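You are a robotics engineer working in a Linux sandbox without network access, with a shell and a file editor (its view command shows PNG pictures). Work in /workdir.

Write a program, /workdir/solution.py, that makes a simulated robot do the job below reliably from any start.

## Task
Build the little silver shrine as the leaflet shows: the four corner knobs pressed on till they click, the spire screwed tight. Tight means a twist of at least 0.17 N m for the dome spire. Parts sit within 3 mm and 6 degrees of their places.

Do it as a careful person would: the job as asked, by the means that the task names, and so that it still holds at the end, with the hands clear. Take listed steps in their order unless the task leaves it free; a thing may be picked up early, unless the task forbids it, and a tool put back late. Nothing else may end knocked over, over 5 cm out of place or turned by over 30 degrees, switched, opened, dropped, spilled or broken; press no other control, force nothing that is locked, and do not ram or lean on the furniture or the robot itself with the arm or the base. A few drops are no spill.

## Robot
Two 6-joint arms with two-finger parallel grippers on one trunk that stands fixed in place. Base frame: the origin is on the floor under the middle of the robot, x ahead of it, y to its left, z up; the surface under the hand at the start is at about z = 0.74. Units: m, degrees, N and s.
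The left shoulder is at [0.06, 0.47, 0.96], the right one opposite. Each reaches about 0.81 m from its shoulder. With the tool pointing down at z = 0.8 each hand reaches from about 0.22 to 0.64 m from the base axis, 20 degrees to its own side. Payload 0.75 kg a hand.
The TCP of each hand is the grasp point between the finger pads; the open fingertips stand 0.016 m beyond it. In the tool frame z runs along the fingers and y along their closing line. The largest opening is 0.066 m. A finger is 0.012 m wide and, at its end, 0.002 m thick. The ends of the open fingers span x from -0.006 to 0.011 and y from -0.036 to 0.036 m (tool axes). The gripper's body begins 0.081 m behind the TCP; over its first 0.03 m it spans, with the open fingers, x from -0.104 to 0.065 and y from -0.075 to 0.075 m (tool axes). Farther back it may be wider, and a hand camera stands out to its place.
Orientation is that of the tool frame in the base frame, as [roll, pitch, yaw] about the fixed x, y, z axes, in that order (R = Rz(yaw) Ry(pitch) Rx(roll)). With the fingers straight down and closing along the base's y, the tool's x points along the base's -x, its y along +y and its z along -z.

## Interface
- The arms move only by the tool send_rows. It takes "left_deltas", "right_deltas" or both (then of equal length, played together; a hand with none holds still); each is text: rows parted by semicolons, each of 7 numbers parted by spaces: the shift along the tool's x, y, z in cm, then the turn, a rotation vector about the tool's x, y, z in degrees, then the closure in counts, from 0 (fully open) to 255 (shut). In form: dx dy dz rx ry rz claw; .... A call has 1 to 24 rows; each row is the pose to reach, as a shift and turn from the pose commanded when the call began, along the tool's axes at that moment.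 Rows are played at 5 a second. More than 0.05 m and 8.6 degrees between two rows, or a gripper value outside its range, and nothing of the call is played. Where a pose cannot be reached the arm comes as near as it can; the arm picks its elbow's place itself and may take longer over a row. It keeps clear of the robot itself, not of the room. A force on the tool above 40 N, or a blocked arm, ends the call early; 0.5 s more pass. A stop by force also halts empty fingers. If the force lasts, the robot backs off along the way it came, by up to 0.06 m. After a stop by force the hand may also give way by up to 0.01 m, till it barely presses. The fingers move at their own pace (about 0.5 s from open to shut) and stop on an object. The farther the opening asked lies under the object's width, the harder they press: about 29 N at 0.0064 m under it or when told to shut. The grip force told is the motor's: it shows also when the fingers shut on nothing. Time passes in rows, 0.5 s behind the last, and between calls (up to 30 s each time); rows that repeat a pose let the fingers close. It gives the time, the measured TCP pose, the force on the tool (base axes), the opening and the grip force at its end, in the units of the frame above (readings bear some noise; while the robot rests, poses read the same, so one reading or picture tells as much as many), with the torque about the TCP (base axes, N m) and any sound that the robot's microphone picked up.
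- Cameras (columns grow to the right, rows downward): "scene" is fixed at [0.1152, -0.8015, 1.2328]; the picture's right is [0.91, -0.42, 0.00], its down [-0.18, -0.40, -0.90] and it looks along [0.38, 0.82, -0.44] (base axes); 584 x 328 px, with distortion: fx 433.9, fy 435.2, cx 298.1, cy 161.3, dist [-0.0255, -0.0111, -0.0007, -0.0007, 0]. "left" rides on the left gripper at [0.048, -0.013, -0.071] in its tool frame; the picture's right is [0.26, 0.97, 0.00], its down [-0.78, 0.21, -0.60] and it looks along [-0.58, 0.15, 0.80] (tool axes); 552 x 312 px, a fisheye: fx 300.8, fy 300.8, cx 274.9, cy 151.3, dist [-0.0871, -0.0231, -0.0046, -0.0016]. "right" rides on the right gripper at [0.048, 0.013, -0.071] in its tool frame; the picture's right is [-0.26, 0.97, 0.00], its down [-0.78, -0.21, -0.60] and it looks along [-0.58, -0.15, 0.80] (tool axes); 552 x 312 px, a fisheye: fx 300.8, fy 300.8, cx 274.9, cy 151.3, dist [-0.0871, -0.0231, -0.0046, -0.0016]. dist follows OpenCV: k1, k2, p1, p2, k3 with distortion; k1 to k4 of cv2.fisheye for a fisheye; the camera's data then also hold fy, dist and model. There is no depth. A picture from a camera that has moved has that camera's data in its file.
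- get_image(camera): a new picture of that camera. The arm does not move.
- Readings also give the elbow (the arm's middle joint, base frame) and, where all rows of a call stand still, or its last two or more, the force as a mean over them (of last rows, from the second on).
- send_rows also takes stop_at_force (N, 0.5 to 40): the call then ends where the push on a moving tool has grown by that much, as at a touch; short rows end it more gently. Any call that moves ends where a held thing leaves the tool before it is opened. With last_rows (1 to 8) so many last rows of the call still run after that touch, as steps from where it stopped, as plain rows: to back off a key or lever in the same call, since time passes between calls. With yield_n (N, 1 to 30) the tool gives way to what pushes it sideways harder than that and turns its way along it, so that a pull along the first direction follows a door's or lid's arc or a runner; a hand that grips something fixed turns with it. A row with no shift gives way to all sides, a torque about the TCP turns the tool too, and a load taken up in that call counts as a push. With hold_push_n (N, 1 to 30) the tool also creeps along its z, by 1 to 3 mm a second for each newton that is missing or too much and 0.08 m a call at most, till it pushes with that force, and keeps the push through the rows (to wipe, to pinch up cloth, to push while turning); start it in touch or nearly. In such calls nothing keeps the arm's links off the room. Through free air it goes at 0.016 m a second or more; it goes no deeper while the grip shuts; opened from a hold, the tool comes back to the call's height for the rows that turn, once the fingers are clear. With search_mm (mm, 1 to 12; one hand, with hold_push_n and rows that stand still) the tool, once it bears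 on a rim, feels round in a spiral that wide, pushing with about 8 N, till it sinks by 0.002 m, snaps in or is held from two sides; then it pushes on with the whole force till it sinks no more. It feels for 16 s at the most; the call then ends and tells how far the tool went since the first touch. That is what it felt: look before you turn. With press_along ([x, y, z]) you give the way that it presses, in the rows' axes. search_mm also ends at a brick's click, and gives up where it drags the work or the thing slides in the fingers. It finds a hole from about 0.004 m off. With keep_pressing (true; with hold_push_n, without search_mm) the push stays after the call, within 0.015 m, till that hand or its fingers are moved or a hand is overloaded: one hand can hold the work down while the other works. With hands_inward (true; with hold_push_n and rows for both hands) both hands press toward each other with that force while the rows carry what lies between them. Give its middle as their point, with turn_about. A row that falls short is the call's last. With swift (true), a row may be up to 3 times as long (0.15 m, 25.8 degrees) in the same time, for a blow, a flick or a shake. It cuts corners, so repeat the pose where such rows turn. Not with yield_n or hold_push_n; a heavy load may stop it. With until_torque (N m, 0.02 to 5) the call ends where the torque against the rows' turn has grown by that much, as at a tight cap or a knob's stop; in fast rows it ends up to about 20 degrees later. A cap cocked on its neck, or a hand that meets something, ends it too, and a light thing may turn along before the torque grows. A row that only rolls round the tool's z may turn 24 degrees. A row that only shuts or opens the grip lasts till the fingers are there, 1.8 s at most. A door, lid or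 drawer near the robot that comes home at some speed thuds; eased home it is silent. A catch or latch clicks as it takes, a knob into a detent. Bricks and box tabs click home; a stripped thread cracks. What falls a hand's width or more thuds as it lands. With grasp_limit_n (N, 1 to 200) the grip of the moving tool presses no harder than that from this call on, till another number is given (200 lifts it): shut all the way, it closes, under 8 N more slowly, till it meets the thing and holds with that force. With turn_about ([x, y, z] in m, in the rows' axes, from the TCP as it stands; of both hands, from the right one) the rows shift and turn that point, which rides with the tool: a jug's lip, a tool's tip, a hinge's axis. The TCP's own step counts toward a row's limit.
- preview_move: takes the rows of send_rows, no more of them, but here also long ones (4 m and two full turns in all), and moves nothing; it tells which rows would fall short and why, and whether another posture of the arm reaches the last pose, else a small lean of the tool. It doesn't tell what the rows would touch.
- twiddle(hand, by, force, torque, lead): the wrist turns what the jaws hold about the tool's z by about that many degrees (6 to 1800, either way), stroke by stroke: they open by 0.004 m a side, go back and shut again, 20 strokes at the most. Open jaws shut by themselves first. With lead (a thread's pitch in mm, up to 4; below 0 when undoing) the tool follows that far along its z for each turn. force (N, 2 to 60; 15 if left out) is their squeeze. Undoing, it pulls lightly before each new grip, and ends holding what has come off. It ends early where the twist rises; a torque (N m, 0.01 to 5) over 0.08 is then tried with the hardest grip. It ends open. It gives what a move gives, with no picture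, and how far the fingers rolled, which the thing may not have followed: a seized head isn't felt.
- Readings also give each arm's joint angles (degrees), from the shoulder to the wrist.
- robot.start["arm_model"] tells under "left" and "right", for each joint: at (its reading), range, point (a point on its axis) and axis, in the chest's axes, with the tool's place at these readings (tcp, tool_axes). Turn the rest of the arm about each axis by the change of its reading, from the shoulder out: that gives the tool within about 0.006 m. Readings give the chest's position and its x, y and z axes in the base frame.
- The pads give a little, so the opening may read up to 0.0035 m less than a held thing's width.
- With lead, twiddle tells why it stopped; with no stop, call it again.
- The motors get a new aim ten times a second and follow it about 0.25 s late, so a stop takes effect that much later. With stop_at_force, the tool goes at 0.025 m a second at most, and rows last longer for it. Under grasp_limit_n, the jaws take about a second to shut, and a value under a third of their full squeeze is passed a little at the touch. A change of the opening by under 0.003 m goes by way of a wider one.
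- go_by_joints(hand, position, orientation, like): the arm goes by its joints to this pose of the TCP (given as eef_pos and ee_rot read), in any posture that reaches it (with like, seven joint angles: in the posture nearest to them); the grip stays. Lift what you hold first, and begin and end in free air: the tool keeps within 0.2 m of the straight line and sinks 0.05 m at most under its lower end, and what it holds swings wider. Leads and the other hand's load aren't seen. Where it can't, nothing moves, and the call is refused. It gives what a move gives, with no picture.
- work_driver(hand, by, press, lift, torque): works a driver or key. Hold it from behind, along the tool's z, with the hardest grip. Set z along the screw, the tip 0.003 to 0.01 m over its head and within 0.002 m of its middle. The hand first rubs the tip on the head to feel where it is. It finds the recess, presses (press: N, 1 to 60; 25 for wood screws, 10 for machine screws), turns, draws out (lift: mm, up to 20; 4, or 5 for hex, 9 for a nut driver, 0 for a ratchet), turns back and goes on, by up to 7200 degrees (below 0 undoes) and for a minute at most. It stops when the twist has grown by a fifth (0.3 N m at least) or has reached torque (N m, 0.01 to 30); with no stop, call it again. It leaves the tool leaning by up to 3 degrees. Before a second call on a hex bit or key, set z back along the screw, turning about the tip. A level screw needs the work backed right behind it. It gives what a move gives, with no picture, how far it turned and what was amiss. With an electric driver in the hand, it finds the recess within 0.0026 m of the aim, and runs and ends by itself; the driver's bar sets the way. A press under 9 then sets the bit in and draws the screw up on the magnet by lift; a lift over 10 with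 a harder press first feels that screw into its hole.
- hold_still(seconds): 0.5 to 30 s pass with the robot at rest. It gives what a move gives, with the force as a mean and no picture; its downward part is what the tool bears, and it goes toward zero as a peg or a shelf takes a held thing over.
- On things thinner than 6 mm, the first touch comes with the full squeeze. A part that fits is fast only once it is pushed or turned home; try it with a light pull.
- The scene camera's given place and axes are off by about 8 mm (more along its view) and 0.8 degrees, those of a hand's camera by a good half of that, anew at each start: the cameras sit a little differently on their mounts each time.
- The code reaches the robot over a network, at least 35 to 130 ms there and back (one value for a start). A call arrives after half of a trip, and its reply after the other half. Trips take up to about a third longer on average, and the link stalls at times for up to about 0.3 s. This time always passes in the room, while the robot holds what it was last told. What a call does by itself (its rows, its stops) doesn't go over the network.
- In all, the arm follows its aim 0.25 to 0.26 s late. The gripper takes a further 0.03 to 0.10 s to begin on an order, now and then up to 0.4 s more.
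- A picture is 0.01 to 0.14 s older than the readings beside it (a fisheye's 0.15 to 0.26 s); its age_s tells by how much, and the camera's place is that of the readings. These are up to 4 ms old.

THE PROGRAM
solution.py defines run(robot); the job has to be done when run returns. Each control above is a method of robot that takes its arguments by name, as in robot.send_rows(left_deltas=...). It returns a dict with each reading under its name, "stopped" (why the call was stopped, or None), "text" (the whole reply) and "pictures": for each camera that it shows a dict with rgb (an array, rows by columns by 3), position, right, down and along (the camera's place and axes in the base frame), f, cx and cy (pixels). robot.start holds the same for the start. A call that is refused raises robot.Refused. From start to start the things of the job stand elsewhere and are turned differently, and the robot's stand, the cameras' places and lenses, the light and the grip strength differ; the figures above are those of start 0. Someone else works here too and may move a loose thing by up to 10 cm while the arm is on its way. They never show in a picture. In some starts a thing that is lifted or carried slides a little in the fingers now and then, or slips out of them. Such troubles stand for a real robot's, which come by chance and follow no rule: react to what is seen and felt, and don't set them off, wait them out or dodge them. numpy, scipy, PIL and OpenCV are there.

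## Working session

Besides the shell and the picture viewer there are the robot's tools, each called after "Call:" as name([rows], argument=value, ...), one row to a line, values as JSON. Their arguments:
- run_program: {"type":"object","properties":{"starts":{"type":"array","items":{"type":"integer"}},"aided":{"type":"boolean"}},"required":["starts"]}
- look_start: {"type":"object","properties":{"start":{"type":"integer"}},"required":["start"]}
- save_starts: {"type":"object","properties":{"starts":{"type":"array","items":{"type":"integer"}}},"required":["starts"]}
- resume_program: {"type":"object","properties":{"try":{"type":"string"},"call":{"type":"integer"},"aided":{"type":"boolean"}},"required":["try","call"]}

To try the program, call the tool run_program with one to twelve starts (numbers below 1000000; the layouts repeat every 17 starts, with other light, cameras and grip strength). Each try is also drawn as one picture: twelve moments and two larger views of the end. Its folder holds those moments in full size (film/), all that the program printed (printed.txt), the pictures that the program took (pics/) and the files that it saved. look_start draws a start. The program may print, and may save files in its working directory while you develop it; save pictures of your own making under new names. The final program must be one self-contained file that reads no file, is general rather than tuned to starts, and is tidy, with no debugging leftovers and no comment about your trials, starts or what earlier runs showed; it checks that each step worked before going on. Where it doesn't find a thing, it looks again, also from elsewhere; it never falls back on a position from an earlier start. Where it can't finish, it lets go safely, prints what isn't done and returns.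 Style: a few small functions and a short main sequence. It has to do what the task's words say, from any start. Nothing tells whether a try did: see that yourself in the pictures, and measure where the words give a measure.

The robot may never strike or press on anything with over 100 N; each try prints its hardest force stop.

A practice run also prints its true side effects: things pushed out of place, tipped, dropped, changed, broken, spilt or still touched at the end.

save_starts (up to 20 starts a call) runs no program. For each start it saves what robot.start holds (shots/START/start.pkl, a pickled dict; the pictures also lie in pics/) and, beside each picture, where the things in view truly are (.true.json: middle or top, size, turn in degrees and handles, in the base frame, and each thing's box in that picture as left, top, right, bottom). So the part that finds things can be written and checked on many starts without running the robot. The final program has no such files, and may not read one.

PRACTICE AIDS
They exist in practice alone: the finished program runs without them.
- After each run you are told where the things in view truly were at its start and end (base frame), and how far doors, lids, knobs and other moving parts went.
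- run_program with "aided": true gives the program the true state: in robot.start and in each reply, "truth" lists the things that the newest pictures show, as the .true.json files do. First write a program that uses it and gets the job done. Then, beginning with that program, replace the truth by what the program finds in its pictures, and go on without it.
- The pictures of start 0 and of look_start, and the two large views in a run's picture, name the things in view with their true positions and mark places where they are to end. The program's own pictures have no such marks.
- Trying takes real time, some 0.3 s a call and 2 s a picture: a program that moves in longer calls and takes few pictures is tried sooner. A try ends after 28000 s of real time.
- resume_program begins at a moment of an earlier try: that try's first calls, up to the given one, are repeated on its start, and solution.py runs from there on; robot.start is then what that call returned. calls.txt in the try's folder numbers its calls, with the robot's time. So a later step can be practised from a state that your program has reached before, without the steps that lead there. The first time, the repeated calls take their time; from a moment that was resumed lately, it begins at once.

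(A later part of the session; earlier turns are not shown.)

```bash
cd /workdir && cat src/g_bench.py src/e_parts.py hook.py lg.sh
```

```text
# ------------------------------------------------------------------- bench

HAND_BODY = Shape("dark", [block(30, 75, -115, -81), block(52, 26, -150, -100, x=-52), block(15, 28, -100, -62, x=51),
                           block(38, 38, -235, -115)], spacing=40)
HAND_FINGER = Shape("dark", [finger_corners(0, 1, pair) / MM for pair in (FINGER[:2], FINGER[1:])]
                    + [block(30, 19, -81, -62, y=24)], spacing=40)
HAND_CORNERS, FINGER_CORNERS = np.vstack(HAND_BODY.solids), np.vstack(HAND_FINGER.solids)
EASEL_SLOPE, BOARD_RIM = 0.5, 0.012
ROBOT_EDGE, ROBOT_MARGIN, TRUNK = np.array([0.15, 0.83]), 0.03, (0.085, 0.25)


class Bench:
    """What is known of the work place: the arms, the parts, their holders, the board and the easel behind it."""

    def __init__(self, robot):
        self.arms = [Arm(robot, "right"), Arm(robot, "left")]
        self.unparked = list(self.arms)
        self.parts, self.holders = [], []
        self.surveys, self.leeway, self.tight = -1, 0, False
        self.board = np.array([[0.2, -0.6], [0.7, 0.3]])
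        self.easel, self.easel_ends = np.array([0, 0.6]), np.array([-0.6, 0.3])

    @property
    def plinth(self):
        return self.built(PLINTH)[0]

    @property
    def top(self):
        """The part of the shrine that the next ones are fitted to."""
        return (self.built(ROOF) + [self.plinth])[0]

    @property
    def builder(self):
        return min(self.arms, key=lambda arm: arm.distance(self.plinth.at))

    def other_arm(self, arm):
        return self.arms[1 - self.arms.index(arm)]

    def built(self, kind=None):
        return [part for part in self.parts if part.place is not None and kind in (None, part.kind)]

    def loose(self, kind=None):
        return [part for part in self.parts if part.place is None and kind in (None, part.kind)]

    def open_places(self, kind):
        """The places that still wait for a part of this kind, the farthest first."""
        places = [place for place in kind.places if all(length(part.place[:3, 3] - place[:3, 3]) > 0.01
                                                        for part in self.built(kind))]
        return sorted(places, key=lambda place: -self.builder.distance((self.plinth.pose @ place)[:3, 3]))

    def clicked(self):
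        """How many knobs have been heard to snap on, and not to pop off again."""
        return sum(arm.sounds.count("snap") - arm.sounds.count("pop") for arm in self.arms)

    def update(self, part, pose):
        """Takes a new pose for a part; the parts of the shrine move as one."""
        part.pose = pose
        for other in self.built() if part.place is not None else ():
            other.pose = pose @ inverse(part.place) @ other.place

    def on_board(self, points, margin=0.0):
        return ((points[..., :2] > self.board[0] - margin) & (points[..., :2] < self.board[1] + margin)).all(-1)

    def ground(self, points, margin=0.0):
        return np.where(self.on_board(points, margin), TRAY_TOP, TABLE_TOP)

    def dropped(self, kind, pose):
        """The pose at the height at which the part rests."""
        cloud = apply(pose, kind.shape.cloud)
        return shift((self.ground(cloud, -2 * MM) - cloud[:, 2]).max() * Z) @ pose

    def obstacles(self, parts):
        (x0, y0), (x1, y1) = self.board
        corners = np.array([[x0, y0, TRAY_TOP], [x1, y0, TRAY_TOP], [x1, y1, TRAY_TOP], [x0, y1, TRAY_TOP]])
        rim = [np.linspace(a, b, 150) for a, b in zip(corners, np.roll(corners, 1, 0))]
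        feet = np.c_[np.polyval(self.easel, self.easel_ends), self.easel_ends, [TRAY_TOP] * 2]
        sides = [np.linspace(foot, foot + 0.3 * (EASEL_SLOPE * X + Z), 40) for foot in feet]
        return np.vstack(rim + sides + [part.cloud() for part in parts + self.holders])

    def others(self, part):
        return self.obstacles([other for other in self.parts if other is not part])

    def screens(self, part):
        """The parts that may hide some of this one."""
        return [(other.kind.shape, other.pose) for other in self.parts + self.holders
                if other is not part and length((other.at - part.at)[:2]) < 0.14]

    def gaps(self, tool, opening, points, level=0.0):
        """How far the hand keeps from the points, the easel and the robot, and how far above the ground it stays."""
        finger = FINGER_CORNERS + opening / 2 * Y
        corners = apply(tool, np.vstack([finger, finger * [1, -1, 1], HAND_CORNERS]))
        local = apply(inverse(tool), points[points[:, 2] > corners[:, 2].min() - 0.025])
        folded = np.c_[local[:, 0], abs(local[:, 1]) - opening / 2, local[:, 2]]
        body, fingers = local[local[:, 2] < -0.035], folded[(abs(local[:, 0]) < 0.055) & (folded[:, 1] < 0.07)]
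        x, y, z = corners.T
        easel = np.max([np.polyval(self.easel, y) + EASEL_SLOPE * (z - TRAY_TOP) - x,
                        self.easel_ends[0] - y, y - self.easel_ends[1]], 0) - 0.005
        robot = np.minimum(length(np.maximum(corners[:, [0, 2]] - ROBOT_EDGE, 0)) - ROBOT_MARGIN,
                           np.maximum(x - TRUNK[0], abs(y) - TRUNK[1]))
        floor = np.maximum(self.ground(corners, 3 * MM), level)
        aside = (y < self.board[0, 1] - 0.02) | (y > self.board[1, 1] + 0.02)
        unknown = aside & (x > 0.44) & (length(corners[:, :2] - tool[:2, 3]) > 0.07)
        return (np.r_[HAND_BODY.gap(body), HAND_FINGER.gap(fingers), easel, robot],
                (z - np.where(unknown, TABLE_TOP + 0.09, floor)).min())


# ------------------------------------------------------------------- parts
# Each part's frame stands on the middle of its foot. The plinth's steps are at its -y side.

class Kind:
    """A kind of part (mm and degrees).

    places: where it goes on the plinth (x, y, z, yaw), and depth: how far it goes in or over there.
    waist: the height of its bulk. grip: the pads' height on it and its width there.
    lean: how far the hand may lean while fitting it. lying: the tilt at which it lies when tipped over.
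    """

    def __init__(self, name, shape, places=(), depth=0, waist=0, grip=(0, 0), lean=31, lying=0, round=True, holder=None):
        self.name, self.shape, self.round, self.holder = name, shape, round, holder
        self.places = [shift(np.array(place[:3]) * MM) @ turn(place[3] * DEG * Z) for place in places]
        self.depth, self.waist, self.grip_height, self.width = np.array([depth, waist, *grip]) * MM
        self.lean, self.lying = lean * DEG, lying * DEG
        self.low, self.high = shape.points.min(0), shape.points.max(0)
        self.flat = self.high[1] < 3 * MM
        self.showing = shape.solids[1:] if holder else shape.solids


def slot_holder(half):
    marks = [rectangle(half + 0.8, 2.45, 13), rectangle(half + 7, 8.5, 13)]
    return Kind("slot holder", Shape("wood", [block(half + 7, 8.5, 0, 13)], marks), round=False)


CORNERS = [(x, y) for y in (37, -37) for x in (-47, 47)]
RING_HOLDER = Kind("ring holder", Shape("wood", [lathe((13, 0), (13, 13))], [ring(6, 13), ring(13, 13)]))

PLINTH = Kind("plinth", Shape(
    "silver",
    [block(70, 60, 0, 7), block(60, 50, 7, 21), block(66, 56, 21, 24.5), block(21.9, 14, 0, 9.3, y=-64),
     block(21.9, 8.4, 9.3, 17.5, y=-58.4), lathe((2.85, 24.5), (2.85, 33.8), y=-4), block(23.3, 5, 24.5, 38, y=40)]
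    + [block(5.1, 16.3, 24.5, 38, x=x) for x in (-50, 50)]
    + [lathe((10.3, 24.5), (10.3, 38), x=x, y=y) for x, y in CORNERS],
    [rectangle(20.8, 2.45, 38, y=40)] + [rectangle(2.45, 13.8, 38, x=x) for x in (-50, 50)]
    + [ring(6, 38, x, y) for x, y in CORNERS], spacing=2.5, creases=True),
    [(0, 0, 0, 0)], waist=15, round=False)

CENTRE_PIN = Kind("centre pin", Shape("silver", [lathe((2.85, 0), (2.85, 9.3))]), [(0, -4, 24.5, 0)], grip=(8.5, 7.5))

SEAT = Kind("lotus seat", Shape(
    "gold", [lathe((20.6, 0), (20.6, 3.5), (17.5, 6)), lathe((17.5, 6), (21.2, 15), (21.2, 17.9), (17.4, 19.2))],
    [ring(17.4, 19.2)], spacing=2),
    [(0, -4, 24.5, 0)], depth=9.3, waist=10, grip=(12, 41.5), lean=43)

PANEL = Kind("arched panel", Shape(
    "gold", [plate(1.8, (20, 0), (20, 13)), plate(1.8, (29, 13), (29, 53.7), (22.3, 71.7), (0, 87))], spacing=2),
    [(0, 40, 25, 0)], depth=13, waist=35, grip=(52, 3.6), lean=54, round=False, holder=slot_holder(20))

RAILING = Kind("side railing", Shape(
    "gold", [plate(1.7, (13, 0), (13, 13)), plate(1.7, (22, 13), (22, 36), (0, 45.3))]),
    [(x, 0, 25, 90) for x in (-50, 50)], depth=13, waist=25, grip=(27, 3.4), lean=54, round=False, holder=slot_holder(13))

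PILLAR = Kind("pillar", Shape(
    "silver", [lathe((5.1, 0), (5.1, 13)), lathe((9.7, 13), (9.7, 15.1), (7.4, 17.1)), lathe((7.4, 15), (7.4, 90.4)),
               lathe((7.4, 90.4), (9.9, 94.5), (9.9, 99)), lathe((3, 99), (3, 111.2), (1.2, 114.1))], [ring(9.9, 99)]),
    [(x, y, 25, 0) for x, y in CORNERS], depth=13, waist=60, grip=(76, 15.5), holder=RING_HOLDER)

ROOF = Kind("roof", Shape(
    "silver", [block(66.4, 56.3, 0, 4.6), lathe((25.3, 4.6), (25.3, 20)), lathe((2.9, 20), (2.9, 69))],
    [ring(4.1, 4.6, x, y) for x, y in CORNERS] + [ring(25.3, 20)], spacing=2.5),
    [(0, 0, 124, 0)], depth=15, waist=4, grip=(14.5, 51), round=False)

BEADS = np.array([[x, y, 5] for x in np.linspace(-63.8, 63.8, 31) for y in np.linspace(-53.8, 53.8, 26)
                  if abs(x) > 63 or abs(y) > 53]) * MM

KNOB = Kind("corner knob", Shape(
    "gold", [lathe((8.1, 0), (8.1, 11.2), (4.7, 15.1)), lathe((4.7, 15.1), (6.2, 18.5), (1.1, 27))], spacing=1),
    [(x, y, 129, 0) for x, y in CORNERS], depth=10, waist=9, grip=(11, 16), lean=24, lying=86)

DOME = Kind("dome", Shape(
    "silver", [lathe((24.5, 0), (28.7, 6.3), (28.4, 17.7), (21.6, 27), (11.8, 35)), lathe((11.8, 35), (11.3, 38.1))],
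    [ring(11.3, 38.1), ring(3.6, 38.1)], spacing=2),
    [(0, 0, 144, 0)], depth=49, waist=14, grip=(11, 57))

SPIRE = Kind("spire", Shape(
    "gold", [lathe((12.8, 0), (12.8, 12.9), (6.6, 14.9)), lathe((6.6, 14.9), (10.9, 24.5), (1, 50.1))]),
    [(0, 0, 186, 0)], depth=7, waist=14, grip=(10, 25), lying=98)

LEAFLET = [SEAT, PANEL, RAILING, PILLAR, ROOF, KNOB, DOME, SPIRE]
LARGEST_FIRST = [PLINTH, ROOF, PILLAR, DOME, PANEL, SEAT, RAILING, SPIRE, KNOB]


class Part:
    """One part where it is believed to be. Once it is built in, place is its pose on the plinth."""

    def __init__(self, kind, pose, place=None):
        self.kind, self.pose, self.place = kind, pose, place

    @property
    def at(self):
        return self.pose[:3, 3]

    @property
    def middle(self):
        return apply(self.pose, self.kind.waist * Z)

    @property
    def lying(self):
        return self.pose[2, 2] < 0.5

    def cloud(self):
        return apply(self.pose, self.kind.shape.cloud)

    def gap(self, point):
        return self.kind.shape.gap(apply(inverse(self.pose), point[None]))[0]

# ---- development only
import pickle, time, sys, traceback, functools
np.set_printoptions(precision=2, suppress=True, linewidth=220)
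LOG = []; DEV = open('dev.txt', 'w'); U6 = np.repeat([MM, DEG], 3); STATE = dict(truth=[], t=0, n=0, quiet=0)
KINDS = {k.name.split()[-1]: k for k in LARGEST_FIRST}
SHAPES = {id(k.shape): k.name for k in LARGEST_FIRST + [RING_HOLDER, PANEL.holder, RAILING.holder]}
def say(*a): print('[%d]' % STATE['n'], *a, file=DEV, flush=True)
def vec(T): return np.r_[T[:3,3]/MM, turn_of(T)/DEG]
def extra(r): return [l for l in r['text'].split('\n') if l and not l.startswith(('left_','right_','chest','time_s','left j','right j','truth','stops so far','stopped in'))]
def tag(name, **kw): LOG.append(dict(call='tag', name=name, n=STATE['n'], **kw))
def slim(r, n):
    r = dict(r); r['pictures'] = {k: dict(v) for k, v in r.get('pictures', {}).items()}
    for k, v in r['pictures'].items(): cv2.imwrite('p%04d_%s.png' % (n, k), np.asarray(v.pop('rgb'), np.uint8)[..., ::-1])
    return r
class Tap:
    def __init__(s, robot): s.robot = robot; s.start = robot.start; s.Refused = robot.Refused; LOG.append(dict(call='start', n=0, reply=slim(robot.start, 0)))
    def __getattr__(s, name):
        def call(**kw):
            STATE['n'] += 1; n = STATE['n']
            r = getattr(s.robot, name)(**kw); LOG.append(dict(call=name, n=n, args=kw, reply=slim(r, n)))
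            if 'truth' in r and name == 'get_image': STATE['truth'] = r['truth']
            if 'time_s' in r: STATE['t'] = r['time_s']; STATE['reply'] = r
            e = extra(r)
            if name != 'get_image' and (e or r.get('stopped')): say('      #', name, r.get('stopped'), e)
            return r
        return call
def force(arm): return np.array(STATE['reply'][arm.side + '_contact_force'])
def twist(arm): return np.array(STATE['reply'][arm.side + '_wrist_torque'])
def true_of(kind, near):
    T = [t for t in STATE['truth'] if KINDS.get(t['name'].split()[-1]) is kind]
    if T: t = min(T, key=lambda t: length(np.array(t['centre']) - near)); return 'TRUE %s y%s t%s' % (t['centre'], t['yaw'], t['tilt'])
    return ''
def wrap(name, before=None, after=None, owner=None):
    f = getattr(owner, name) if owner else globals()[name]
    @functools.wraps(f)
    def g(*a, **k):
        c = before(*a, **k) if before else None; t = time.process_time()
        try: r = f(*a, **k)
        except Exception as e:
            if not getattr(e, 'said', 0): say('!! in', name, repr(e)); e.said = 1; isinstance(e, Trouble) or say(traceback.format_exc())
            raise
        STATE['dt'] = time.process_time() - t
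        if after: after(r, c, *a, **k)
        return r
    setattr(owner, name, g) if owner else globals().__setitem__(name, g)
def _looked(p, c, self):
    LOG[-1].update(side=self.side, q=self.q, opening=self.opening, offsets=self.offsets, base=self.base_error, mount=self.mount); p.n = STATE['n']
wrap('look', after=_looked, owner=Arm)
_Fit = Fit
class Fit(_Fit):
    def __init__(s, picture, shape, guess, *a, **k):
        _Fit.__init__(s, picture, shape, guess, *a, **k); who = sys._getframe(1).f_code.co_name
        if who not in ('<listcomp>', 'sight_plinth', 'edges_shown'):
            tag('fit', who=who, kind=SHAPES.get(id(shape)), guess=guess, pose=s.pose, pic=getattr(picture, 'n', 0), score=s.score, seen=s.seen)
            say('    %s %s %.2f %.2f' % (who, SHAPES.get(id(shape)), s.score, s.seen), step_to(guess, s.pose)/U6)
def snapshot(bench):
    key = lambda k: [PANEL.holder, RAILING.holder, RING_HOLDER].index(k)
    return dict(n=STATE['n'], parts=[(p.kind.name, p.pose, p.place) for p in bench.parts], holders=[(key(h.kind), h.pose) for h in bench.holders], board=bench.board, easel=bench.easel, ends=bench.easel_ends, surveys=bench.surveys,
                unparked=[a.side for a in bench.unparked], arms=[(a.shoulder, a.offsets, a.base_error, a.mount, a.claw, a.aim, a.sounds) for a in bench.arms])
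def checkpoint(bench, label): tag('checkpoint', label=label, state=snapshot(bench))
def _stock(r, c, bench):
    say('STOCK t=%.0f cpu %.0f' % (STATE['t'], STATE['dt']), len(bench.parts), 'board', bench.board.ravel()/MM, 'easel', bench.easel*[1, 1000], bench.easel_ends/MM)
    for a in bench.arms: say('  ', a.side, a.offsets/DEG, a.base_error/MM, step_to(nominal_mount(a.sign), a.mount)/U6)
    for p in bench.parts: say('  ', p.kind.name, apply(p.pose, (p.kind.low + p.kind.high)/2).round(3).tolist(), 'tilt %.0f yaw %.0f' % (np.arccos(p.pose[2,2].clip(-1, 1))/DEG, np.arctan2(p.pose[1,0], p.pose[0,0])/DEG), 'built' if p.place is not None else '')
class Enough(Exception): pass
def _before_stock(b):
    STATE['stocks'] = STATE.get('stocks', 0) + 1; checkpoint(b, 'stock')
    if STATE['stocks'] > MOST_STOCKS: raise Enough()
    tag('survey')
MOST_STOCKS = 3
wrap('take_stock', before=_before_stock, after=_stock)
wrap('sight_plinth', after=lambda r, c, *a: say('  plinth', vec(r[0]), np.array([f.score for p, f in r[1]])))
def _move(bench, m):
    checkpoint(bench, m.part.kind.name); T = m.part.pose @ m.grasp.tool
    say('== %s %s %s from' % (m.part.kind.name, m.arm.side, 'down' if m.goal.base is None else 'onto ' + m.goal.base.kind.name), (m.part.at/MM).round(), 'to', (m.goal.pose[:3,3]/MM).round(), 'cost %.1f skew %.0f lean %.0f/%.0f t=%.0f cpu %.0f' % (m.cost, m.grasp.skew/DEG, np.arccos(-m.grasp.tool[2,2])/DEG, np.arccos(min(1, -T[2,2]))/DEG, STATE['t'], STATE['dt']))
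wrap('next_move'); wrap('carry_out', before=_move); wrap('set_in'); wrap('pick'); wrap('see_base'); wrap('best_spin'); wrap('click_knobs')
wrap('see_loose', after=lambda r, c, b, part, p: say('  loose', apply(part.pose, (part.kind.low + part.kind.high)/2).round(3).tolist(), true_of(part.kind, part.at)))
wrap('see_held', after=lambda r, c, arm, p: say('  held at', apply(arm.hold, arm.grasp.point)/MM, 'open %.1f' % (arm.opening/MM)))
wrap('take_hold', before=lambda arm, part, g: part.pose @ g.entry, after=lambda r, c, arm, part, g: say('  shut %.1f' % (arm.opening/MM), step_to(c, arm.tool)/U6, force(arm)))
def _gap(name):
    def f(r, c, arm, *a, **k):
        if 'seat' in STATE and arm.load: say('    ' + name, (arm.load.at - STATE['seat'][:3,3])/MM, turn_of(arm.load.pose @ inverse(STATE['seat']))/DEG, force(arm))
    return f
for _n in ('line_up', 'dip', 'slide', 'feel_down', 'lean'): wrap(_n, after=_gap(_n), owner=Arm)
def _sink(arm, seat, f): STATE['seat'] = seat; _gap('start')(0, 0, arm)
wrap('sink', before=_sink, after=lambda r, c, arm, seat, f: say('  sink', r))
wrap('release', before=lambda b, a: STATE.pop('seat', 0)); wrap('let_go', before=lambda b, a: (STATE.pop('seat', 0), say('LET GO')))
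wrap('check_seated', after=lambda r, c, b, arm, part: say('  seated', apply(part.pose, (part.kind.low + part.kind.high)/2).round(3).tolist(), true_of(part.kind, part.at), true_of(PLINTH, part.at)))
wrap('screw_tight', before=lambda b: (checkpoint(b, 'screw'), say('== screw t=%.0f' % STATE['t'])))
def _measure(r, c, b):
    def yaw(k): return [t['yaw'] for t in STATE['reply'].get('truth', []) if k in t['name']][:1]
    if not MEASURE: return
    arm = b.builder; spire, grasp = STATE['screw']; say('== measure')
    for _ in range(3):
        straddle(arm, spire, grasp); m = apply(arm.tool, grasp.pads) - apply(spire.pose, grasp.point)
        if length(m[:2]) < 1.2*MM and -3*MM < m[2] < 1.5*MM: break
    arm.set_opening(0); arm.lean(9); q0 = arm.q[5]
    for k in range(14):
        arm.play([arm.aim + 1.0 * DEG * ROLL] * 3)
        say('  step %d q5 %.1f lag %.2f tz %.2f Fz %.1f' % (k, (arm.q[5] - q0) / DEG, (arm.aim - arm.q)[5] / DEG, twist(arm)[2], force(arm)[2]), yaw('spire'), yaw('roof'))
        if twist(arm)[2] > .3: break
    arm.lean(0); arm.set_opening(FULL_OPENING); arm.slide(backed(arm.tool, 0.02), arm.within_reach(backed(arm.tool, 0.06)))
MEASURE = True
wrap('centre_on_spire', after=lambda r, c, b, arm, spire: STATE.update(screw=(spire, r)))
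wrap('screw_tight', after=_measure)
wrap('straddle', after=lambda r, c, arm, part, g: say('  straddled', (apply(arm.tool, g.pads) - apply(part.pose @ g.entry, g.pads))/MM))
wrap('roll', after=lambda r, c, arm, *a, **k: say('  roll', '%.1f' % (arm.q[5]/DEG), arm.tool[:3,3]/MM, force(arm), twist(arm), 'open %.1f' % (arm.opening/MM), k))
wrap('draw_near', before=lambda b: say('== drag', vec(b.plinth.pose)), after=lambda r, c, b: say('  dragged', vec(b.plinth.pose), b.builder.distance(b.plinth.at), true_of(PLINTH, b.plinth.at)))
wrap('lift', before=lambda arm: arm.load.pose, after=lambda r, c, arm: say('  lifted', step_to(c, arm.load.pose)/U6))
wrap('heave', before=lambda arm, *a: arm.load.pose, after=lambda r, c, arm, *a: say('  heave', step_to(c, arm.load.pose)/U6, force(arm), 'open %.1f' % (arm.opening/MM)), owner=Arm)
wrap('stand', before=lambda b, a: (STATE.pop('seat', 0), say('== stand')), after=lambda r, c, b, a: say('  stood', apply(a.load.pose, (a.load.kind.low + a.load.kind.high)/2).round(3).tolist(), np.arccos(a.load.pose[2,2])/DEG, true_of(a.load.kind, a.load.at)))
wrap('press_again', before=lambda b, p: say('== regrip', p.kind.name))
_plan_way = plan_way
def plan_way(bench, arm, goal):
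    try: return _plan_way(bench, arm, goal)
    except Trouble:
        say('!! no way'); tag('noway', state=snapshot(bench), side=arm.side, q=arm.q, hold=arm.hold, load=arm.load and bench.parts.index(arm.load), goal=goal, opening=arm.opening); raise
def restore(bench, st):
    bench.parts = [Part(KINDS[n.split()[-1]], np.array(p), None if pl is None else np.array(pl)) for n, p, pl in st['parts']]
    bench.holders = [Part([PANEL.holder, RAILING.holder, RING_HOLDER][k], np.array(p)) for k, p in st['holders']]
    bench.board, bench.easel, bench.surveys = np.array(st['board']), np.array(st['easel']), st['surveys']; bench.unparked = [a for a in bench.arms if a.side in st['unparked']]
    bench.easel_ends = np.array(st.get('ends', [-.6, .3]))
    for a, (sh, off, be, mo, claw, aim, sounds) in zip(bench.arms, st['arms']):
        a.shoulder, a.offsets, a.base_error, a.mount, a.claw, a.aim, a.sounds = np.array(sh), np.array(off), np.array(be), np.array(mo), claw, None if aim is None else np.array(aim), sounds
_run = run
def run(robot):
    t = time.process_time()
    try: _run(Tap(robot))
    except Enough: print('dev stop')
    finally:
        print('cpu', round(time.process_time() - t), 'calls', STATE['n'], 't', STATE['t']); say('END t=%.0f' % STATE['t']); pickle.dump(LOG, open('log.pkl', 'wb'))
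# lg.sh run from to  : dev log lines between call numbers, without survey noise
awk -v a=$2 -v b=$3 '{n=substr($1,2)+0; if(n>=a&&n<=b)print}' runs/$1/dev.txt | grep -vE "sight_plinth plinth|find_mount|edges_shown" | sed 's/  */ /g; s/\[ /[/g; s/(the readings are from.*//' | cut -c1-${4:-170}
```

```bash
cd /workdir && cat src/j_survey.py; ls runs | tail -30; cat b9.py
```

```text
# ------------------------------------------------------------------ survey

STATIONS = {"right": [(0.3, -0.4), (0.45, -0.4), (0.42, -0.15)], "left": [(0.45, 0.15), (0.3, 0)]}
STATION_SHIFTS = [(0, 0), (-0.04, 0.07), (0.04, -0.07), (-0.05, -0.08)]


def park(bench, arm):
    if arm in bench.unparked:
        arm.follow(plan_way(bench, arm, shift([0.27, -0.42 * arm.sign, 1.06]) @ pointing_down(0)))
        bench.unparked.remove(arm)


def travel(bench, arm, goal):
    """Takes an arm to a pose, or as near as it reaches; the other arm first goes out of its way."""
    park(bench, bench.other_arm(arm))
    bench.unparked = [arm]
    arm.follow(plan_way(bench, arm, arm.within_reach(goal)))
    with suppress(arm.robot.Refused):
        arm.take_aim()


def survey(bench, arm):
    """Pictures all round from the arm's stations, which are shifted from one survey to the next."""
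    height = max([1.0] + [part.cloud()[:, 2].max() + 0.07 for part in bench.built()])
    pictures = []
    arm.preset(FULL_OPENING)
    for count, station in enumerate(STATIONS[arm.side]):
        place = np.r_[np.add(station, STATION_SHIFTS[bench.surveys % len(STATION_SHIFTS)]), height]
        for yaw in (-100, -35, 35, 100)[::(-1) ** count]:
            travel(bench, arm, shift(place) @ pointing_down(arm.bearing(place) + yaw * DEG))
            pictures.append(arm.look())
    return pictures


def circle(bench, arm, point):
    """Pictures of a point from several sides, with the wrist in several postures."""
    bearing, points = arm.bearing(point), np.vstack([point, bench.others(None)])
    for yaw, lean, toward in ((-70, 20, 0), (0, 25, 0), (50, 10, 40), (130, 20, -30)):
        for distance, more in ((0.2, 0), (0.24, 10), (0.28, 15), (0.32, 25), (0.38, 35), (0.44, 45)):
            turned = pointing_down(bearing + yaw * DEG * arm.sign, min(lean + more, 55) * DEG, bearing + toward * DEG)
            pose = arm.viewing(point, turned, distance)
            if arm.room(pose) > 0 and pose[2, 3] > 0.92 and bench.gaps(pose, FULL_OPENING, points)[0].min() > 0.01:
                travel(bench, arm, pose)
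                yield arm.look()
                break


def sight_plinth(pictures, guesses):
    """The guess, or its half turn, at which the pictures show the plinth best; and the clear sightings there."""
    best = (0.4, None, [])
    for guess in (guess @ spin for guess in guesses for spin in SPINS[::12]):
        fits = [Fit(picture, PLINTH.shape, guess, slack(20, 20, 20, 4, 4, 4), reach=36, spreads=(6, 4, 3, 2, 1.3, 1.1))
                for picture in pictures]
        whole = [(picture, fit) for picture, fit in zip(pictures, fits) if fit.seen > 0.6]
        score = sum(fit.score for _, fit in whole) / (len(whole) + 0.2)
        if score > best[0]:
            best = score, guess, [(picture, fit) for picture, fit in whole if fit.score > 0.42]
    _, guess, sightings = best
    if not sightings:
        raise Trouble("the plinth was not found")
    return nudge(guess, np.median([step_to(guess, fit.pose) for _, fit in sightings], 0) * [1, 1, 0, 0, 0, 1]), sightings


def find_plinth(bench, pictures):
    views = [Overhead(picture) for picture in pictures]
    find_furniture(views, bench)
    found = [best_rest(views, bench, PLINTH, place, 0.035, apart=True) for place in blobs(views, PLINTH, 12)
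             if bench.on_board(place)]
    guesses = [pose for score, pose in sorted(found, key=lambda entry: -entry[0])[:2] if score > 0]
    return sight_plinth(pictures, guesses + [plinth.pose for plinth in bench.built(PLINTH)])[0]


def calibrate(bench):
    """Finds the cameras' mounts, the plinth and the joints' offsets; gives the pictures that this took."""
    pictures, plinth = [], None
    for arm in bench.arms:
        own = survey(bench, arm)
        find_mount(arm, own)
        plinth = find_plinth(bench, own) if plinth is None else plinth
        pictures += [*own, *circle(bench, arm, plinth[:3, 3] + 0.02 * Z)]
    plinth, sightings = sight_plinth(pictures, [plinth])
    bench.parts = [Part(PLINTH, find_offsets(bench.arms, sightings, plinth), PLINTH.places[0])]
    return pictures


def take_stock(bench):
    """Looks over the bench and finds every part that is not built in; for a missing one it looks from elsewhere too."""
    pictures = []
    for _ in range(2):
        bench.surveys += 1
        if not bench.parts:
            pictures += calibrate(bench)
        else:
            pictures += [picture for arm in bench.arms for picture in survey(bench, arm)]
            if not bench.built(ROOF):
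                bench.update(bench.plinth, find_plinth(bench, pictures))
        views = [Overhead(picture) for picture in pictures]
        find_furniture(views, bench)
        for view in views:
            for part in bench.built():
                view.explain(part)
        wanted = [kind for kind in LEAFLET for _ in bench.open_places(kind)]
        bench.parts = bench.built() + recognise(views, bench, wanted)
        bench.holders += [Part(part.kind.holder, part.pose) for part in bench.loose() if part.kind.holder
                          and all(length(part.at - holder.at) > 0.015 for holder in bench.holders)]
        if len(bench.loose()) == len(wanted):
            return
017_start23
017_start24
017_start31
017_start34
017_start35
017_start42
017_start43
017_start44
017_start45
017_start47
018_start21
018_start22
018_start34
018_start35
018_start42
018_start43
018_start44
018_start45
018_start47
019_start34
020_start17
020_start19
020_start20
020_start23
020_start24
020_start26
020_start29
020_start31
020_start32
020_start33
# see_loose replay: shaded version against the logged one and the truth
from dev import *
import lib
F=lib.Fit
class Spy(F):
    def __init__(s,*a,**k):F.__init__(s,*a,**k);FITS.append(s)
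lib.Fit=Spy
S={}
for d in sorted(glob.glob('runs/016_*')):
    R=Run(d[5:]);st=None;last=0;E=[]
    b=bench_at([l for l in R.L if l['call']=='tag' and 'state' in l][1]['state']);find_furniture([Overhead(R.pic(n)) for n in sorted(R.P) if n<=55],b);print(d[9:],'ends',b.easel_ends/MM,'width',np.diff(b.easel_ends)/MM)
    for l in R.L:
        if l['call']=='tag' and 'state' in l:st=l['state'];fresh=True
        if l['call']=='tag' and l['name']=='fit' and l['who']=='fit_from' and length(l['pose'][:3,3])>.2 and l['pic']!=last:
            last=l['pic'];k=KINDS[l['kind'].split()[-1]];p=R.pic(last);b=bench_at(st);part=min(b.loose(k),key=lambda q:length(q.at-l['guess'][:3,3]));part.pose=l['guess']
            old=max((m for m in R.L if m['call']=='tag' and m['name']=='fit' and m['pic']==last),key=lambda m:m['score']);FITS=[]
            try:see_loose(b,part,p);sc=[f.score for f in FITS if f.pose is part.pose][0]
            except Trouble:sc=-max(f.score for f in FITS)
            ch=step_to(old['pose'],part.pose)/np.repeat([MM,DEG],3);S.setdefault(k.name,[]).append(sc)
            if sc<0 or length(ch[:3])>1.5 or abs(old['pose'][:3,2]@part.pose[:3,2])<.998:print('  ',last,k.name,'%.2f>%.2f'%(old['score'],sc),ch.round(1),len(FITS),'tilt %.0f'%(np.arccos(part.pose[2,2])/DEG))
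for k,v in S.items():print(k,len(v),np.percentile(np.abs(v),[0,10,50]))
```

```bash
cd /workdir && export OMP_NUM_THREADS=1; bash lg.sh 020_start19 600 800 150 | grep -vE "sight_plinth|  plinth|edges" | head -90; cat fv.py
```

```text
[600] fit_from corner knob 0.74 0.62 [-0.55 -0.25 -0.18 0.47 0.28 -0.27]
[600] held at [3.25 -0.16 12.31] open 13.9
[603] fit_from corner knob 0.98 0.62 [-0.12 -0.14 0.35 0.38 0.07 -0.21]
[603] held at [3.12 -0.22 12.67] open 13.9
[603] see_base roof 0.50 0.48 [1.89 1.21 0.61 0.08 -0.41 0.35]
[603] see_base roof 0.55 0.48 [0.73 0.39 0.09 -0.39 0.53 0.19]
[605] fit_from corner knob 0.98 0.61 [0.01 -0.04 -0.06 0.14 -0.04 -0.06]
[605] held at [3.14 -0.23 12.6 ] open 13.9
[605] see_base roof 0.46 0.52 [0.25 -0.2 0.18 -0.09 -0.02 -0.15]
[605] see_base roof 0.43 0.51 [0.78 1.08 -0.51 0.13 0.04 -0.42]
[605] start [0.34 0.05 20.69] [-0.4 0.11 0.35] [2.2 2.8 -0.3]
[606] line_up [1.3 0.61 22.18] [-0.25 -0.03 0.35] [-3.6 -3.1 -3.8]
[611] dip [-0.22 -0.05 7.03] [-1.26 1.51 0.36] [-1.6 -2.1 3.4]
[613] feel_down [0.21 0.1 0.9 ] [-1.12 1.37 0.37] [2.2 0.9 6. ]
[614] # send_rows None ['heard: snap']
[614] lean [0.77 -0.37 0.2 ] [-1.26 1.24 0.31] [0.5 -0.3 10.1]
[614] sink True
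[618] see_base roof 0.60 0.55 [0.4 -0.1 -0.28 0.08 -0.28 0.91]
[618] see_base roof 0.58 0.56 [1.52 1.64 -1.62 -0.15 0.05 0.06]
[618] see_built corner knob 0.91 0.67 [0.13 -0.58 -0.52 -0.29 -0.17 -0.04]
[618] seated [0.41, -0.197, 0.895] TRUE [0.409, -0.196, 0.895] y-1.0 t1 TRUE [0.436, -0.15, 0.771] y-90.0 t0
[618] == dome left down from [326. 170. 754.] to [349. -6. 752.] cost 6.3 skew 0 lean 8/28 t=904 cpu 12
[622] fit_from dome 0.30 1.00 [0.13 -0.66 -0.4 1.68 0.4 -0.45]
[622] fit_from dome 0.35 1.00 [1.1 0.86 0.64 -0.01 0.11 1.01]
[622] fit_from dome 0.24 1.00 [-0.89 -2.53 -3.44 -0.88 -2.13 -0.08]
[622] fit_from dome 0.30 1.00 [0.39 -0.33 -2.5 0.43 -2.28 0.68]
[622] fit_from dome 0.30 1.00 [0.13 -0.66 -0.4 1.68 0.4 -0.45]
[622] fit_from dome 0.30 1.00 [0.13 -0.66 -0.4 1.68 0.4 -0.45]
[622] fit_from dome 0.35 1.00 [1.1 0.86 0.64 -0.01 0.11 1.01]
[622] fit_from dome 0.24 1.00 [-0.89 -2.53 -3.44 -0.88 -2.13 -0.08]
[622] fit_from dome 0.30 1.00 [0.39 -0.33 -2.5 0.43 -2.28 0.68]
[622] fit_from dome 0.30 1.00 [0.13 -0.66 -0.4 1.68 0.4 -0.45]
[622] !! in see_loose Trouble('the dome is not where it was')
[622] LET GO
[686] STOCK t=1022 cpu 9 16 board [307. -468. 620.5 166.5] easel [-0.04 674.61] [-371. 66.5]
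[686] right [-0.42 0.5 -0.34 -0.06 1.01 2.04] [0.38 -0.2 2.67] [0.69 -3.93 -2.29 -0.03 -0.17 -0.05]
[686] left [-0.44 0.45 -0.22 1.2 -0.16 1.83] [-0.38 0.21 4.72] [0.76 0.05 3.52 -0.22 -0.32 0.16]
[686] plinth [0.438, -0.151, 0.771] tilt 0 yaw -91 built
[686] roof [0.447, -0.15, 0.91] tilt 0 yaw 89 built
[686] pillar [0.484, -0.104, 0.834] tilt 0 yaw -136 built
[686] pillar [0.41, -0.197, 0.834] tilt 0 yaw 14 built
[686] pillar [0.484, -0.198, 0.834] tilt 0 yaw 104 built
[686] pillar [0.41, -0.103, 0.834] tilt 0 yaw -76 built
[686] arched panel [0.487, -0.151, 0.82] tilt 0 yaw 89 built
[686] lotus seat [0.443, -0.151, 0.786] tilt 0 yaw -106 built
[686] side railing [0.447, -0.201, 0.8] tilt 0 yaw -1 built
[686] side railing [0.447, -0.101, 0.8] tilt 0 yaw -1 built
[686] corner knob [0.41, -0.197, 0.895] tilt 0 yaw -16 built
[686] corner knob [0.411, -0.103, 0.894] tilt 0 yaw 149 built
[686] corner knob [0.485, -0.104, 0.894] tilt 0 yaw -106 built
[686] corner knob [0.484, -0.198, 0.895] tilt 0 yaw 104 built
[686] dome [0.326, 0.18, 0.769] tilt 35 yaw 0 
[686] spire [0.439, 0.221, 0.751] tilt 98 yaw -80 
[686] == dome left down from [326. 169. 754.] to [351. -4. 752.] cost 6.3 skew 0 lean 8/28 t=1022 cpu 13
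[690] fit_from dome 0.29 1.00 [0.65 1.18 -0.47 1.55 0.73 0.19]
[690] fit_from dome 0.35 1.00 [1.43 2.79 0.29 0.33 0.07 1.08]
[690] fit_from dome 0.22 1.00 [0.58 -1.5 -0.94 0.77 -5.21 -0.49]
[690] fit_from dome 0.25 1.00 [1.49 2.11 -1.96 0.89 -3.85 -0.46]
[690] fit_from dome 0.29 1.00 [0.65 1.18 -0.47 1.55 0.73 0.19]
[690] fit_from dome 0.29 1.00 [0.65 1.18 -0.47 1.55 0.73 0.19]
[690] fit_from dome 0.35 1.00 [1.43 2.79 0.29 0.33 0.07 1.08]
[690] fit_from dome 0.22 1.00 [0.58 -1.5 -0.94 0.77 -5.21 -0.49]
[690] fit_from dome 0.25 1.00 [1.49 2.11 -1.96 0.89 -3.85 -0.46]
[690] fit_from dome 0.29 1.00 [0.65 1.18 -0.47 1.55 0.73 0.19]
[690] !! in see_loose Trouble('the dome is not where it was')
[690] LET GO
[754] STOCK t=1148 cpu 10 16 board [305.5 -471. 622. 166.5] easel [-0.02 679.13] [-374. 66.5]
[754] right [-0.42 0.5 -0.34 -0.06 1.01 2.04] [0.38 -0.2 2.67] [0.69 -3.93 -2.29 -0.03 -0.17 -0.05]
[754] left [-0.44 0.45 -0.22 1.2 -0.16 1.83] [-0.38 0.21 4.72] [0.76 0.05 3.52 -0.22 -0.32 0.16]
[754] plinth [0.438, -0.151, 0.771] tilt 0 yaw -91 built
[754] roof [0.447, -0.15, 0.91] tilt 0 yaw 89 built
[754] pillar [0.484, -0.104, 0.834] tilt 0 yaw -136 built
[754] pillar [0.41, -0.197, 0.834] tilt 0 yaw 14 built
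[754] pillar [0.484, -0.198, 0.834] tilt 0 yaw 104 built
[754] pillar [0.41, -0.103, 0.834] tilt 0 yaw -76 built
[754] arched panel [0.487, -0.151, 0.82] tilt 0 yaw 89 built
[754] lotus seat [0.443, -0.151, 0.786] tilt 0 yaw -106 built
[754] side railing [0.447, -0.201, 0.8] tilt 0 yaw -1 built
[754] side railing [0.447, -0.101, 0.8] tilt 0 yaw -1 built
[754] corner knob [0.41, -0.197, 0.895] tilt 0 yaw -16 built
[754] corner knob [0.411, -0.103, 0.894] tilt 0 yaw 149 built
[754] corner knob [0.485, -0.104, 0.894] tilt 0 yaw -106 built
[754] corner knob [0.484, -0.198, 0.895] tilt 0 yaw 104 built
[754] dome [0.326, 0.181, 0.769] tilt 35 yaw 0 
[754] spire [0.437, 0.222, 0.751] tilt 98 yaw -80 
[754] == dome left down from [326. 170. 754.] to [349. -7. 752.] cost 6.3 skew 0 lean 8/28 t=1148 cpu 11
[758] fit_from dome 0.32 1.00 [1.37 -0.36 -0.13 2. -0.67 0.09]
[758] fit_from dome 0.34 1.00 [1.21 0.92 0.19 0.28 0.17 1.46]
[758] fit_from dome 0.34 1.00 [1.14 2.06 2.09 4.18 0.55 0.1 ]
[758] fit_from dome 0.19 1.00 [0.53 -1.13 -1.69 5.86 -2.51 0.14]
# fv.py cols scale run:pic[:k,k..]  overlays fits of that picture (k = index; g = guess of first; default best)
import sys
from dev import *
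ims=[];RR={}
SH={k.name:k for k in LARGEST_FIRST+[RING_HOLDER,PANEL.holder]}
for a in sys.argv[3:]:
    r,n,*ks=a.split(':');n=int(n);R=RR.setdefault(r,None) or Run(r);RR[r]=R
    F=[l for l in R.L if l['call']=='tag' and l['name']=='fit' and l['pic']==n];p=R.pic(n)
    for k in (ks[0].split(',') if ks else ['b']):
        f=max((l for l in F if l['kind']==F[0]['kind']),key=lambda l:l['score']) if k=='b' else F[0] if k in'gn' else F[int(k)]
        T=f['guess'] if k=='g' else f['pose'];held=length(T[:3,3])<.2
        im=overlay(p,[(SH[f['kind']].shape,T)],sc=int(sys.argv[2]),pad=35,camera=p.arm.mount if held else None,text='%s %s %.2f'%(a[4:],k,f['score']))
        if k=='n':im=overlay(p,[],sc=1,full=True)
        ims.append(im)
sheet(ims,int(sys.argv[1]))
```

```bash
cd /workdir && cat src/i_recognition.py; grep -n "class Fit" -A95 src/c_vision.py
```

```text
# ------------------------------------------------------------- recognition
# Pictures are laid flat on the board's plane. There a part shows as the shadow that it would cast from the camera.

CELL = 1.5 * MM
MAP_CORNER = np.array([0.16, -0.66, TRAY_TOP])
MAP = MAP_CORNER + CELL * np.stack(np.meshgrid(np.arange(420), np.arange(680), 0), -1)[:, :, 0]


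class Overhead:
    """A picture laid flat: how much each cell counts, and what it is made of."""

    def __init__(self, picture):
        camera = picture.pose
        sight = apply(inverse(camera), MAP)
        pixels = picture.project(sight)
        self.picture, self.eye = picture, camera[:3, 3]
        self.weight = sample(picture.free, pixels) * (sight[..., 2] > 0.35 * length(sight))
        self.weight *= np.minimum(1, 0.33 / length(sight)).astype(np.float32) ** 3
        self.made_of = {name: sample(picture.made_of[name], pixels).astype(np.uint8) for name in ("gold", "silver", "felt")}

    def cells(self, points):
        scale = (self.eye[2] - TRAY_TOP) / np.maximum(self.eye[2] - points[..., 2:], 0.05)
        return (self.eye + (points - self.eye) * scale - MAP_CORNER)[..., :2] / CELL

    def weight_at(self, point):
        return cut(self.weight, self.cells(point).astype(int) - 10, (21, 21)).mean()

    def raised(self, layer, height):
        """A layer as it lies on a plane at that height."""
        origin, across = self.cells(MAP[[0, 0], [0, 1]] + (height - TRAY_TOP) * Z)
        scale = across[0] - origin[0]
        return cv2.warpAffine(layer, np.c_[scale * np.eye(2), origin], layer.shape[::-1], flags=cv2.WARP_INVERSE_MAP | 1)

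    def shadow(self, solids, pose, margin=4):
        """The cells that the solids cover, as a small picture, and where its corner lies."""
        outlines = [self.cells(apply(pose, points)) for points in solids]
        low, high = np.vstack(outlines).min(0).astype(int) - margin, np.vstack(outlines).max(0).astype(int) + margin
        covered = np.zeros((high - low + 2)[::-1], np.uint8)
        for outline in outlines:
            cv2.fillConvexPoly(covered, cv2.convexHull((16 * (outline - low)).astype(np.int32)), 1, shift=4)
        return covered, low

    def support(self, kind, pose, reach):
        """For each sideways step of a part, how well its shadow is filled and left bare around; and what that counts."""
        covered, low = self.shadow(kind.showing, pose)
        border = cv2.dilate(covered, np.ones((7, 7), np.uint8)) - covered
        pattern = (covered / covered.sum() - border / border.sum()).astype(np.float32)
        material, weight = (cut(layer, low - reach, np.add(pattern.shape, 2 * reach))
                            for layer in (self.made_of[kind.shape.colour], self.weight))
        return (cv2.matchTemplate((material / np.float32(127.5) - 1) * weight, pattern, cv2.TM_CCORR),
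                (abs(pattern) * weight[reach:-reach, reach:-reach]).sum())

    def explain(self, part):
        """Takes a known part's shadow out of the evidence."""
        covered, low = self.shadow(part.kind.shape.solids, part.pose)
        self.weight *= 1 - cut(cv2.dilate(covered, np.ones((3, 3), np.uint8)), -low, self.weight.shape)


def cut(image, corner, shape):
    """A piece of an image, with zeros where it reaches beyond."""
    return cv2.warpAffine(image, np.c_[np.eye(2), -corner], (int(shape[1]), int(shape[0])), flags=cv2.INTER_NEAREST)


def mosaic(views, material, height):
    """The share of the views that show the material, for each cell of a plane at that height."""
    weight = sum(view.raised(view.weight, height) for view in views)
    return sum(view.raised(view.made_of[material] * view.weight, height) for view in views) / 255 / (weight + 0.15)


def blobs(views, kind, count):
    """The places with most of the kind's material in a patch of its size."""
    radius = kind.high[0] / CELL
    share = mosaic(views, kind.shape.colour, TRAY_TOP + kind.waist)
    patches = cv2.GaussianBlur(share, (0, 0), radius * 0.6) - cv2.GaussianBlur(share, (0, 0), radius * 1.2)
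    peaks = (patches >= cv2.dilate(patches, np.ones((int(radius) * 2 + 1,) * 2))) & (patches > 0.03)
    return MAP[peaks][np.argsort(-patches[peaks])[:count]]


def rests(bench, kind, place):
    """The ways in which a part may rest with its middle over a place: upright, lying or tipped off the board."""
    yaws = [0] if kind.round else np.arange(0, 360 if kind is PLINTH else 180, 7.5) * DEG
    tilts = [np.eye(4)]
    if kind.lying:
        tilts += [turn(yaw * Z) @ turn(kind.lying * Y) for yaw in np.arange(0, 360, 20) * DEG]
    elif kind in (SEAT, DOME, ROOF):
        beyond = np.r_[place[:2] - bench.board[1], bench.board[0] - place[:2]]
        tilts += [turn(tilt * DEG * (Y, -X, -Y, X)[beyond.argmax()]) for tilt in ((7,) if kind is ROOF else (15, 25, 35))
                  if -6 * MM < beyond.max() < 1.2 * kind.high[0]]
    for tilt in tilts:
        for yaw in yaws:
            yield bench.dropped(kind, shift(place) @ tilt @ turn(yaw * Z) @ shift(-kind.waist * Z))


def best_rest(views, bench, kind, place, reach, apart=False):
    """The best (score, pose) for a part near a place; with apart, each view may be off by itself."""
    views = [view for view in views if view.weight_at(place) > 0.1]
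    reach, best = int(reach / CELL), (0, None)
    for pose in rests(bench, kind, place) if views else ():
        scores, counts = zip(*(view.support(kind, pose, reach) for view in views))
        total = sum(scores)
        score = (sum(each.max() for each in scores) if apart else total.max()) / (sum(counts) + 0.3)
        if score > best[0]:
            row, column = np.unravel_index(total.argmax(), total.shape)
            best = score, shift(CELL * np.array([column - reach, row - reach, 0])) @ pose
    return best


def edges_shown(views, kind, pose):
    """The share of a part's edges that the nearest pictures show."""
    near = sorted(views, key=lambda view: -view.weight_at(apply(pose, kind.waist * Z)))[:6]
    fits = [Fit(view.picture, kind.shape, pose, slack(3, 3, 1, 2, 2, 4), 8) for view in near]
    return sum(fit.score * fit.seen for fit in fits) / (sum(fit.seen for fit in fits) + 0.3)


def recognise(views, bench, kinds):
    """Finds a part for each of the kinds, where the views show one."""
    found = []
    for kind in (kind for kind in LARGEST_FIRST if kind in kinds):
        rough = [best_rest(views, bench, kind, place, 0.01 + 0.3 * kind.high[0]) for place in blobs(views, kind, 14)]
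        fine = [best_rest(views, bench, kind, apply(pose, kind.waist * Z), 0.005) for score, pose in rough if score > 0.27]
        rated = [(score * edges_shown(views, kind, pose), Part(kind, pose)) for score, pose in fine if score > 0.27]
        for score, part in sorted(rated, key=lambda entry: -entry[0]):
            wanted = sum(other.kind is kind for other in found) < kinds.count(kind)
            if wanted and score > 0.16 and all(other.gap(part.middle) > 5 * MM for other in found):
                found.append(part)
                for view in views:
                    view.explain(part)
    return found


def largest_patch(mask):
    _, labels, stats, _ = cv2.connectedComponentsWithStats(cv2.morphologyEx(mask.astype(np.uint8), cv2.MORPH_OPEN, np.ones((5, 5))))
    if len(stats) < 2:
        raise Trouble("the board and the leaflet were not found")
    return labels == 1 + stats[1:, cv2.CC_STAT_AREA].argmax()


def find_furniture(views, bench):
    """Finds the board by its felt, and the foot of the easel by the leaflet behind it."""
    felt = MAP[largest_patch(mosaic(views, "felt", TRAY_TOP) > 0.7)][:, :2]
    bench.board = np.percentile(felt, [0.3, 99.7], axis=0) + np.array([[-1], [1]]) * BOARD_RIM
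    leaflet = largest_patch((mosaic(views, "silver", TRAY_TOP) > 0.6) & (MAP[..., 0] > bench.board[1, 0] + 0.005))
    rows = np.flatnonzero(leaflet.any(1))
    x, y, _ = MAP[rows, leaflet[rows].argmax(1)].T
    middle = slice(len(rows) // 4, -len(rows) // 4)
    bench.easel = np.polyfit(y[middle], x[middle], 1)
    bench.easel_ends = y[x < np.polyval(bench.easel, y) + 0.015][[0, -1]] + [-0.005, 0.005]
159:class Fit:
160-    """A pose that lays a shape's edges on a picture's.
161-
162-    covariance tells how far the pose may be from the guess; reach is how many pixels aside the shape
163-    is sought first. score is the share of edges found, seen the share in view.
164-    """
165-
166-    def __init__(self, picture, shape, guess, covariance, reach=0, camera=None, spreads=(4, 3, 2, 1.3, 1.1), **options):
167-        camera = picture.pose if camera is None else camera
168-        prior = np.linalg.inv(covariance)
169-        self.pose, self.score, self.seen, self.information = guess, 0, 0, prior
170-        for count, spread in enumerate(((reach,) if reach else ()) + tuple(spreads)):
171-            trace = Trace(picture, camera, shape, self.pose, **options)
172-            if len(trace.points) < 6:
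173-                self.score = self.seen = 0
174-                return
175-            if reach and count == 0:
176-                offset, clearness, spread = trace.normals @ trace.best_shift(reach)[0], 1, 3
177-            else:
178-                offset, clearness = trace.matches(spread)
179-            jacobian, pull = trace.jacobian(self.pose[:3, 3]), prior @ step_to(self.pose, guess)
180-            step = np.zeros(6)
181-            for again in range(4):
182-                miss = offset - jacobian @ step
183-                outlier = (miss / (0.6 * spread)) ** 2 * (again > 0)
184-                weighted = jacobian.T * (trace.weight * clearness / (1 + outlier) ** 2 / spread ** 2)
185-                self.information = weighted @ jacobian + prior
186-                step = np.linalg.solve(self.information, weighted @ offset + pull)
187-            self.pose = nudge(self.pose, step)
188-        self.score = trace.weight @ (clearness * (abs(miss) < 0.9)) / trace.weight.sum()
189-        self.seen = trace.weight.sum() / trace.whole
190-
```

```bash
cd /workdir && export OMP_NUM_THREADS=1; python3 fv.py 3 3 020_start19:622:n,0,1 020_start19:758:n,0,1
```

```text
(no output)
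```

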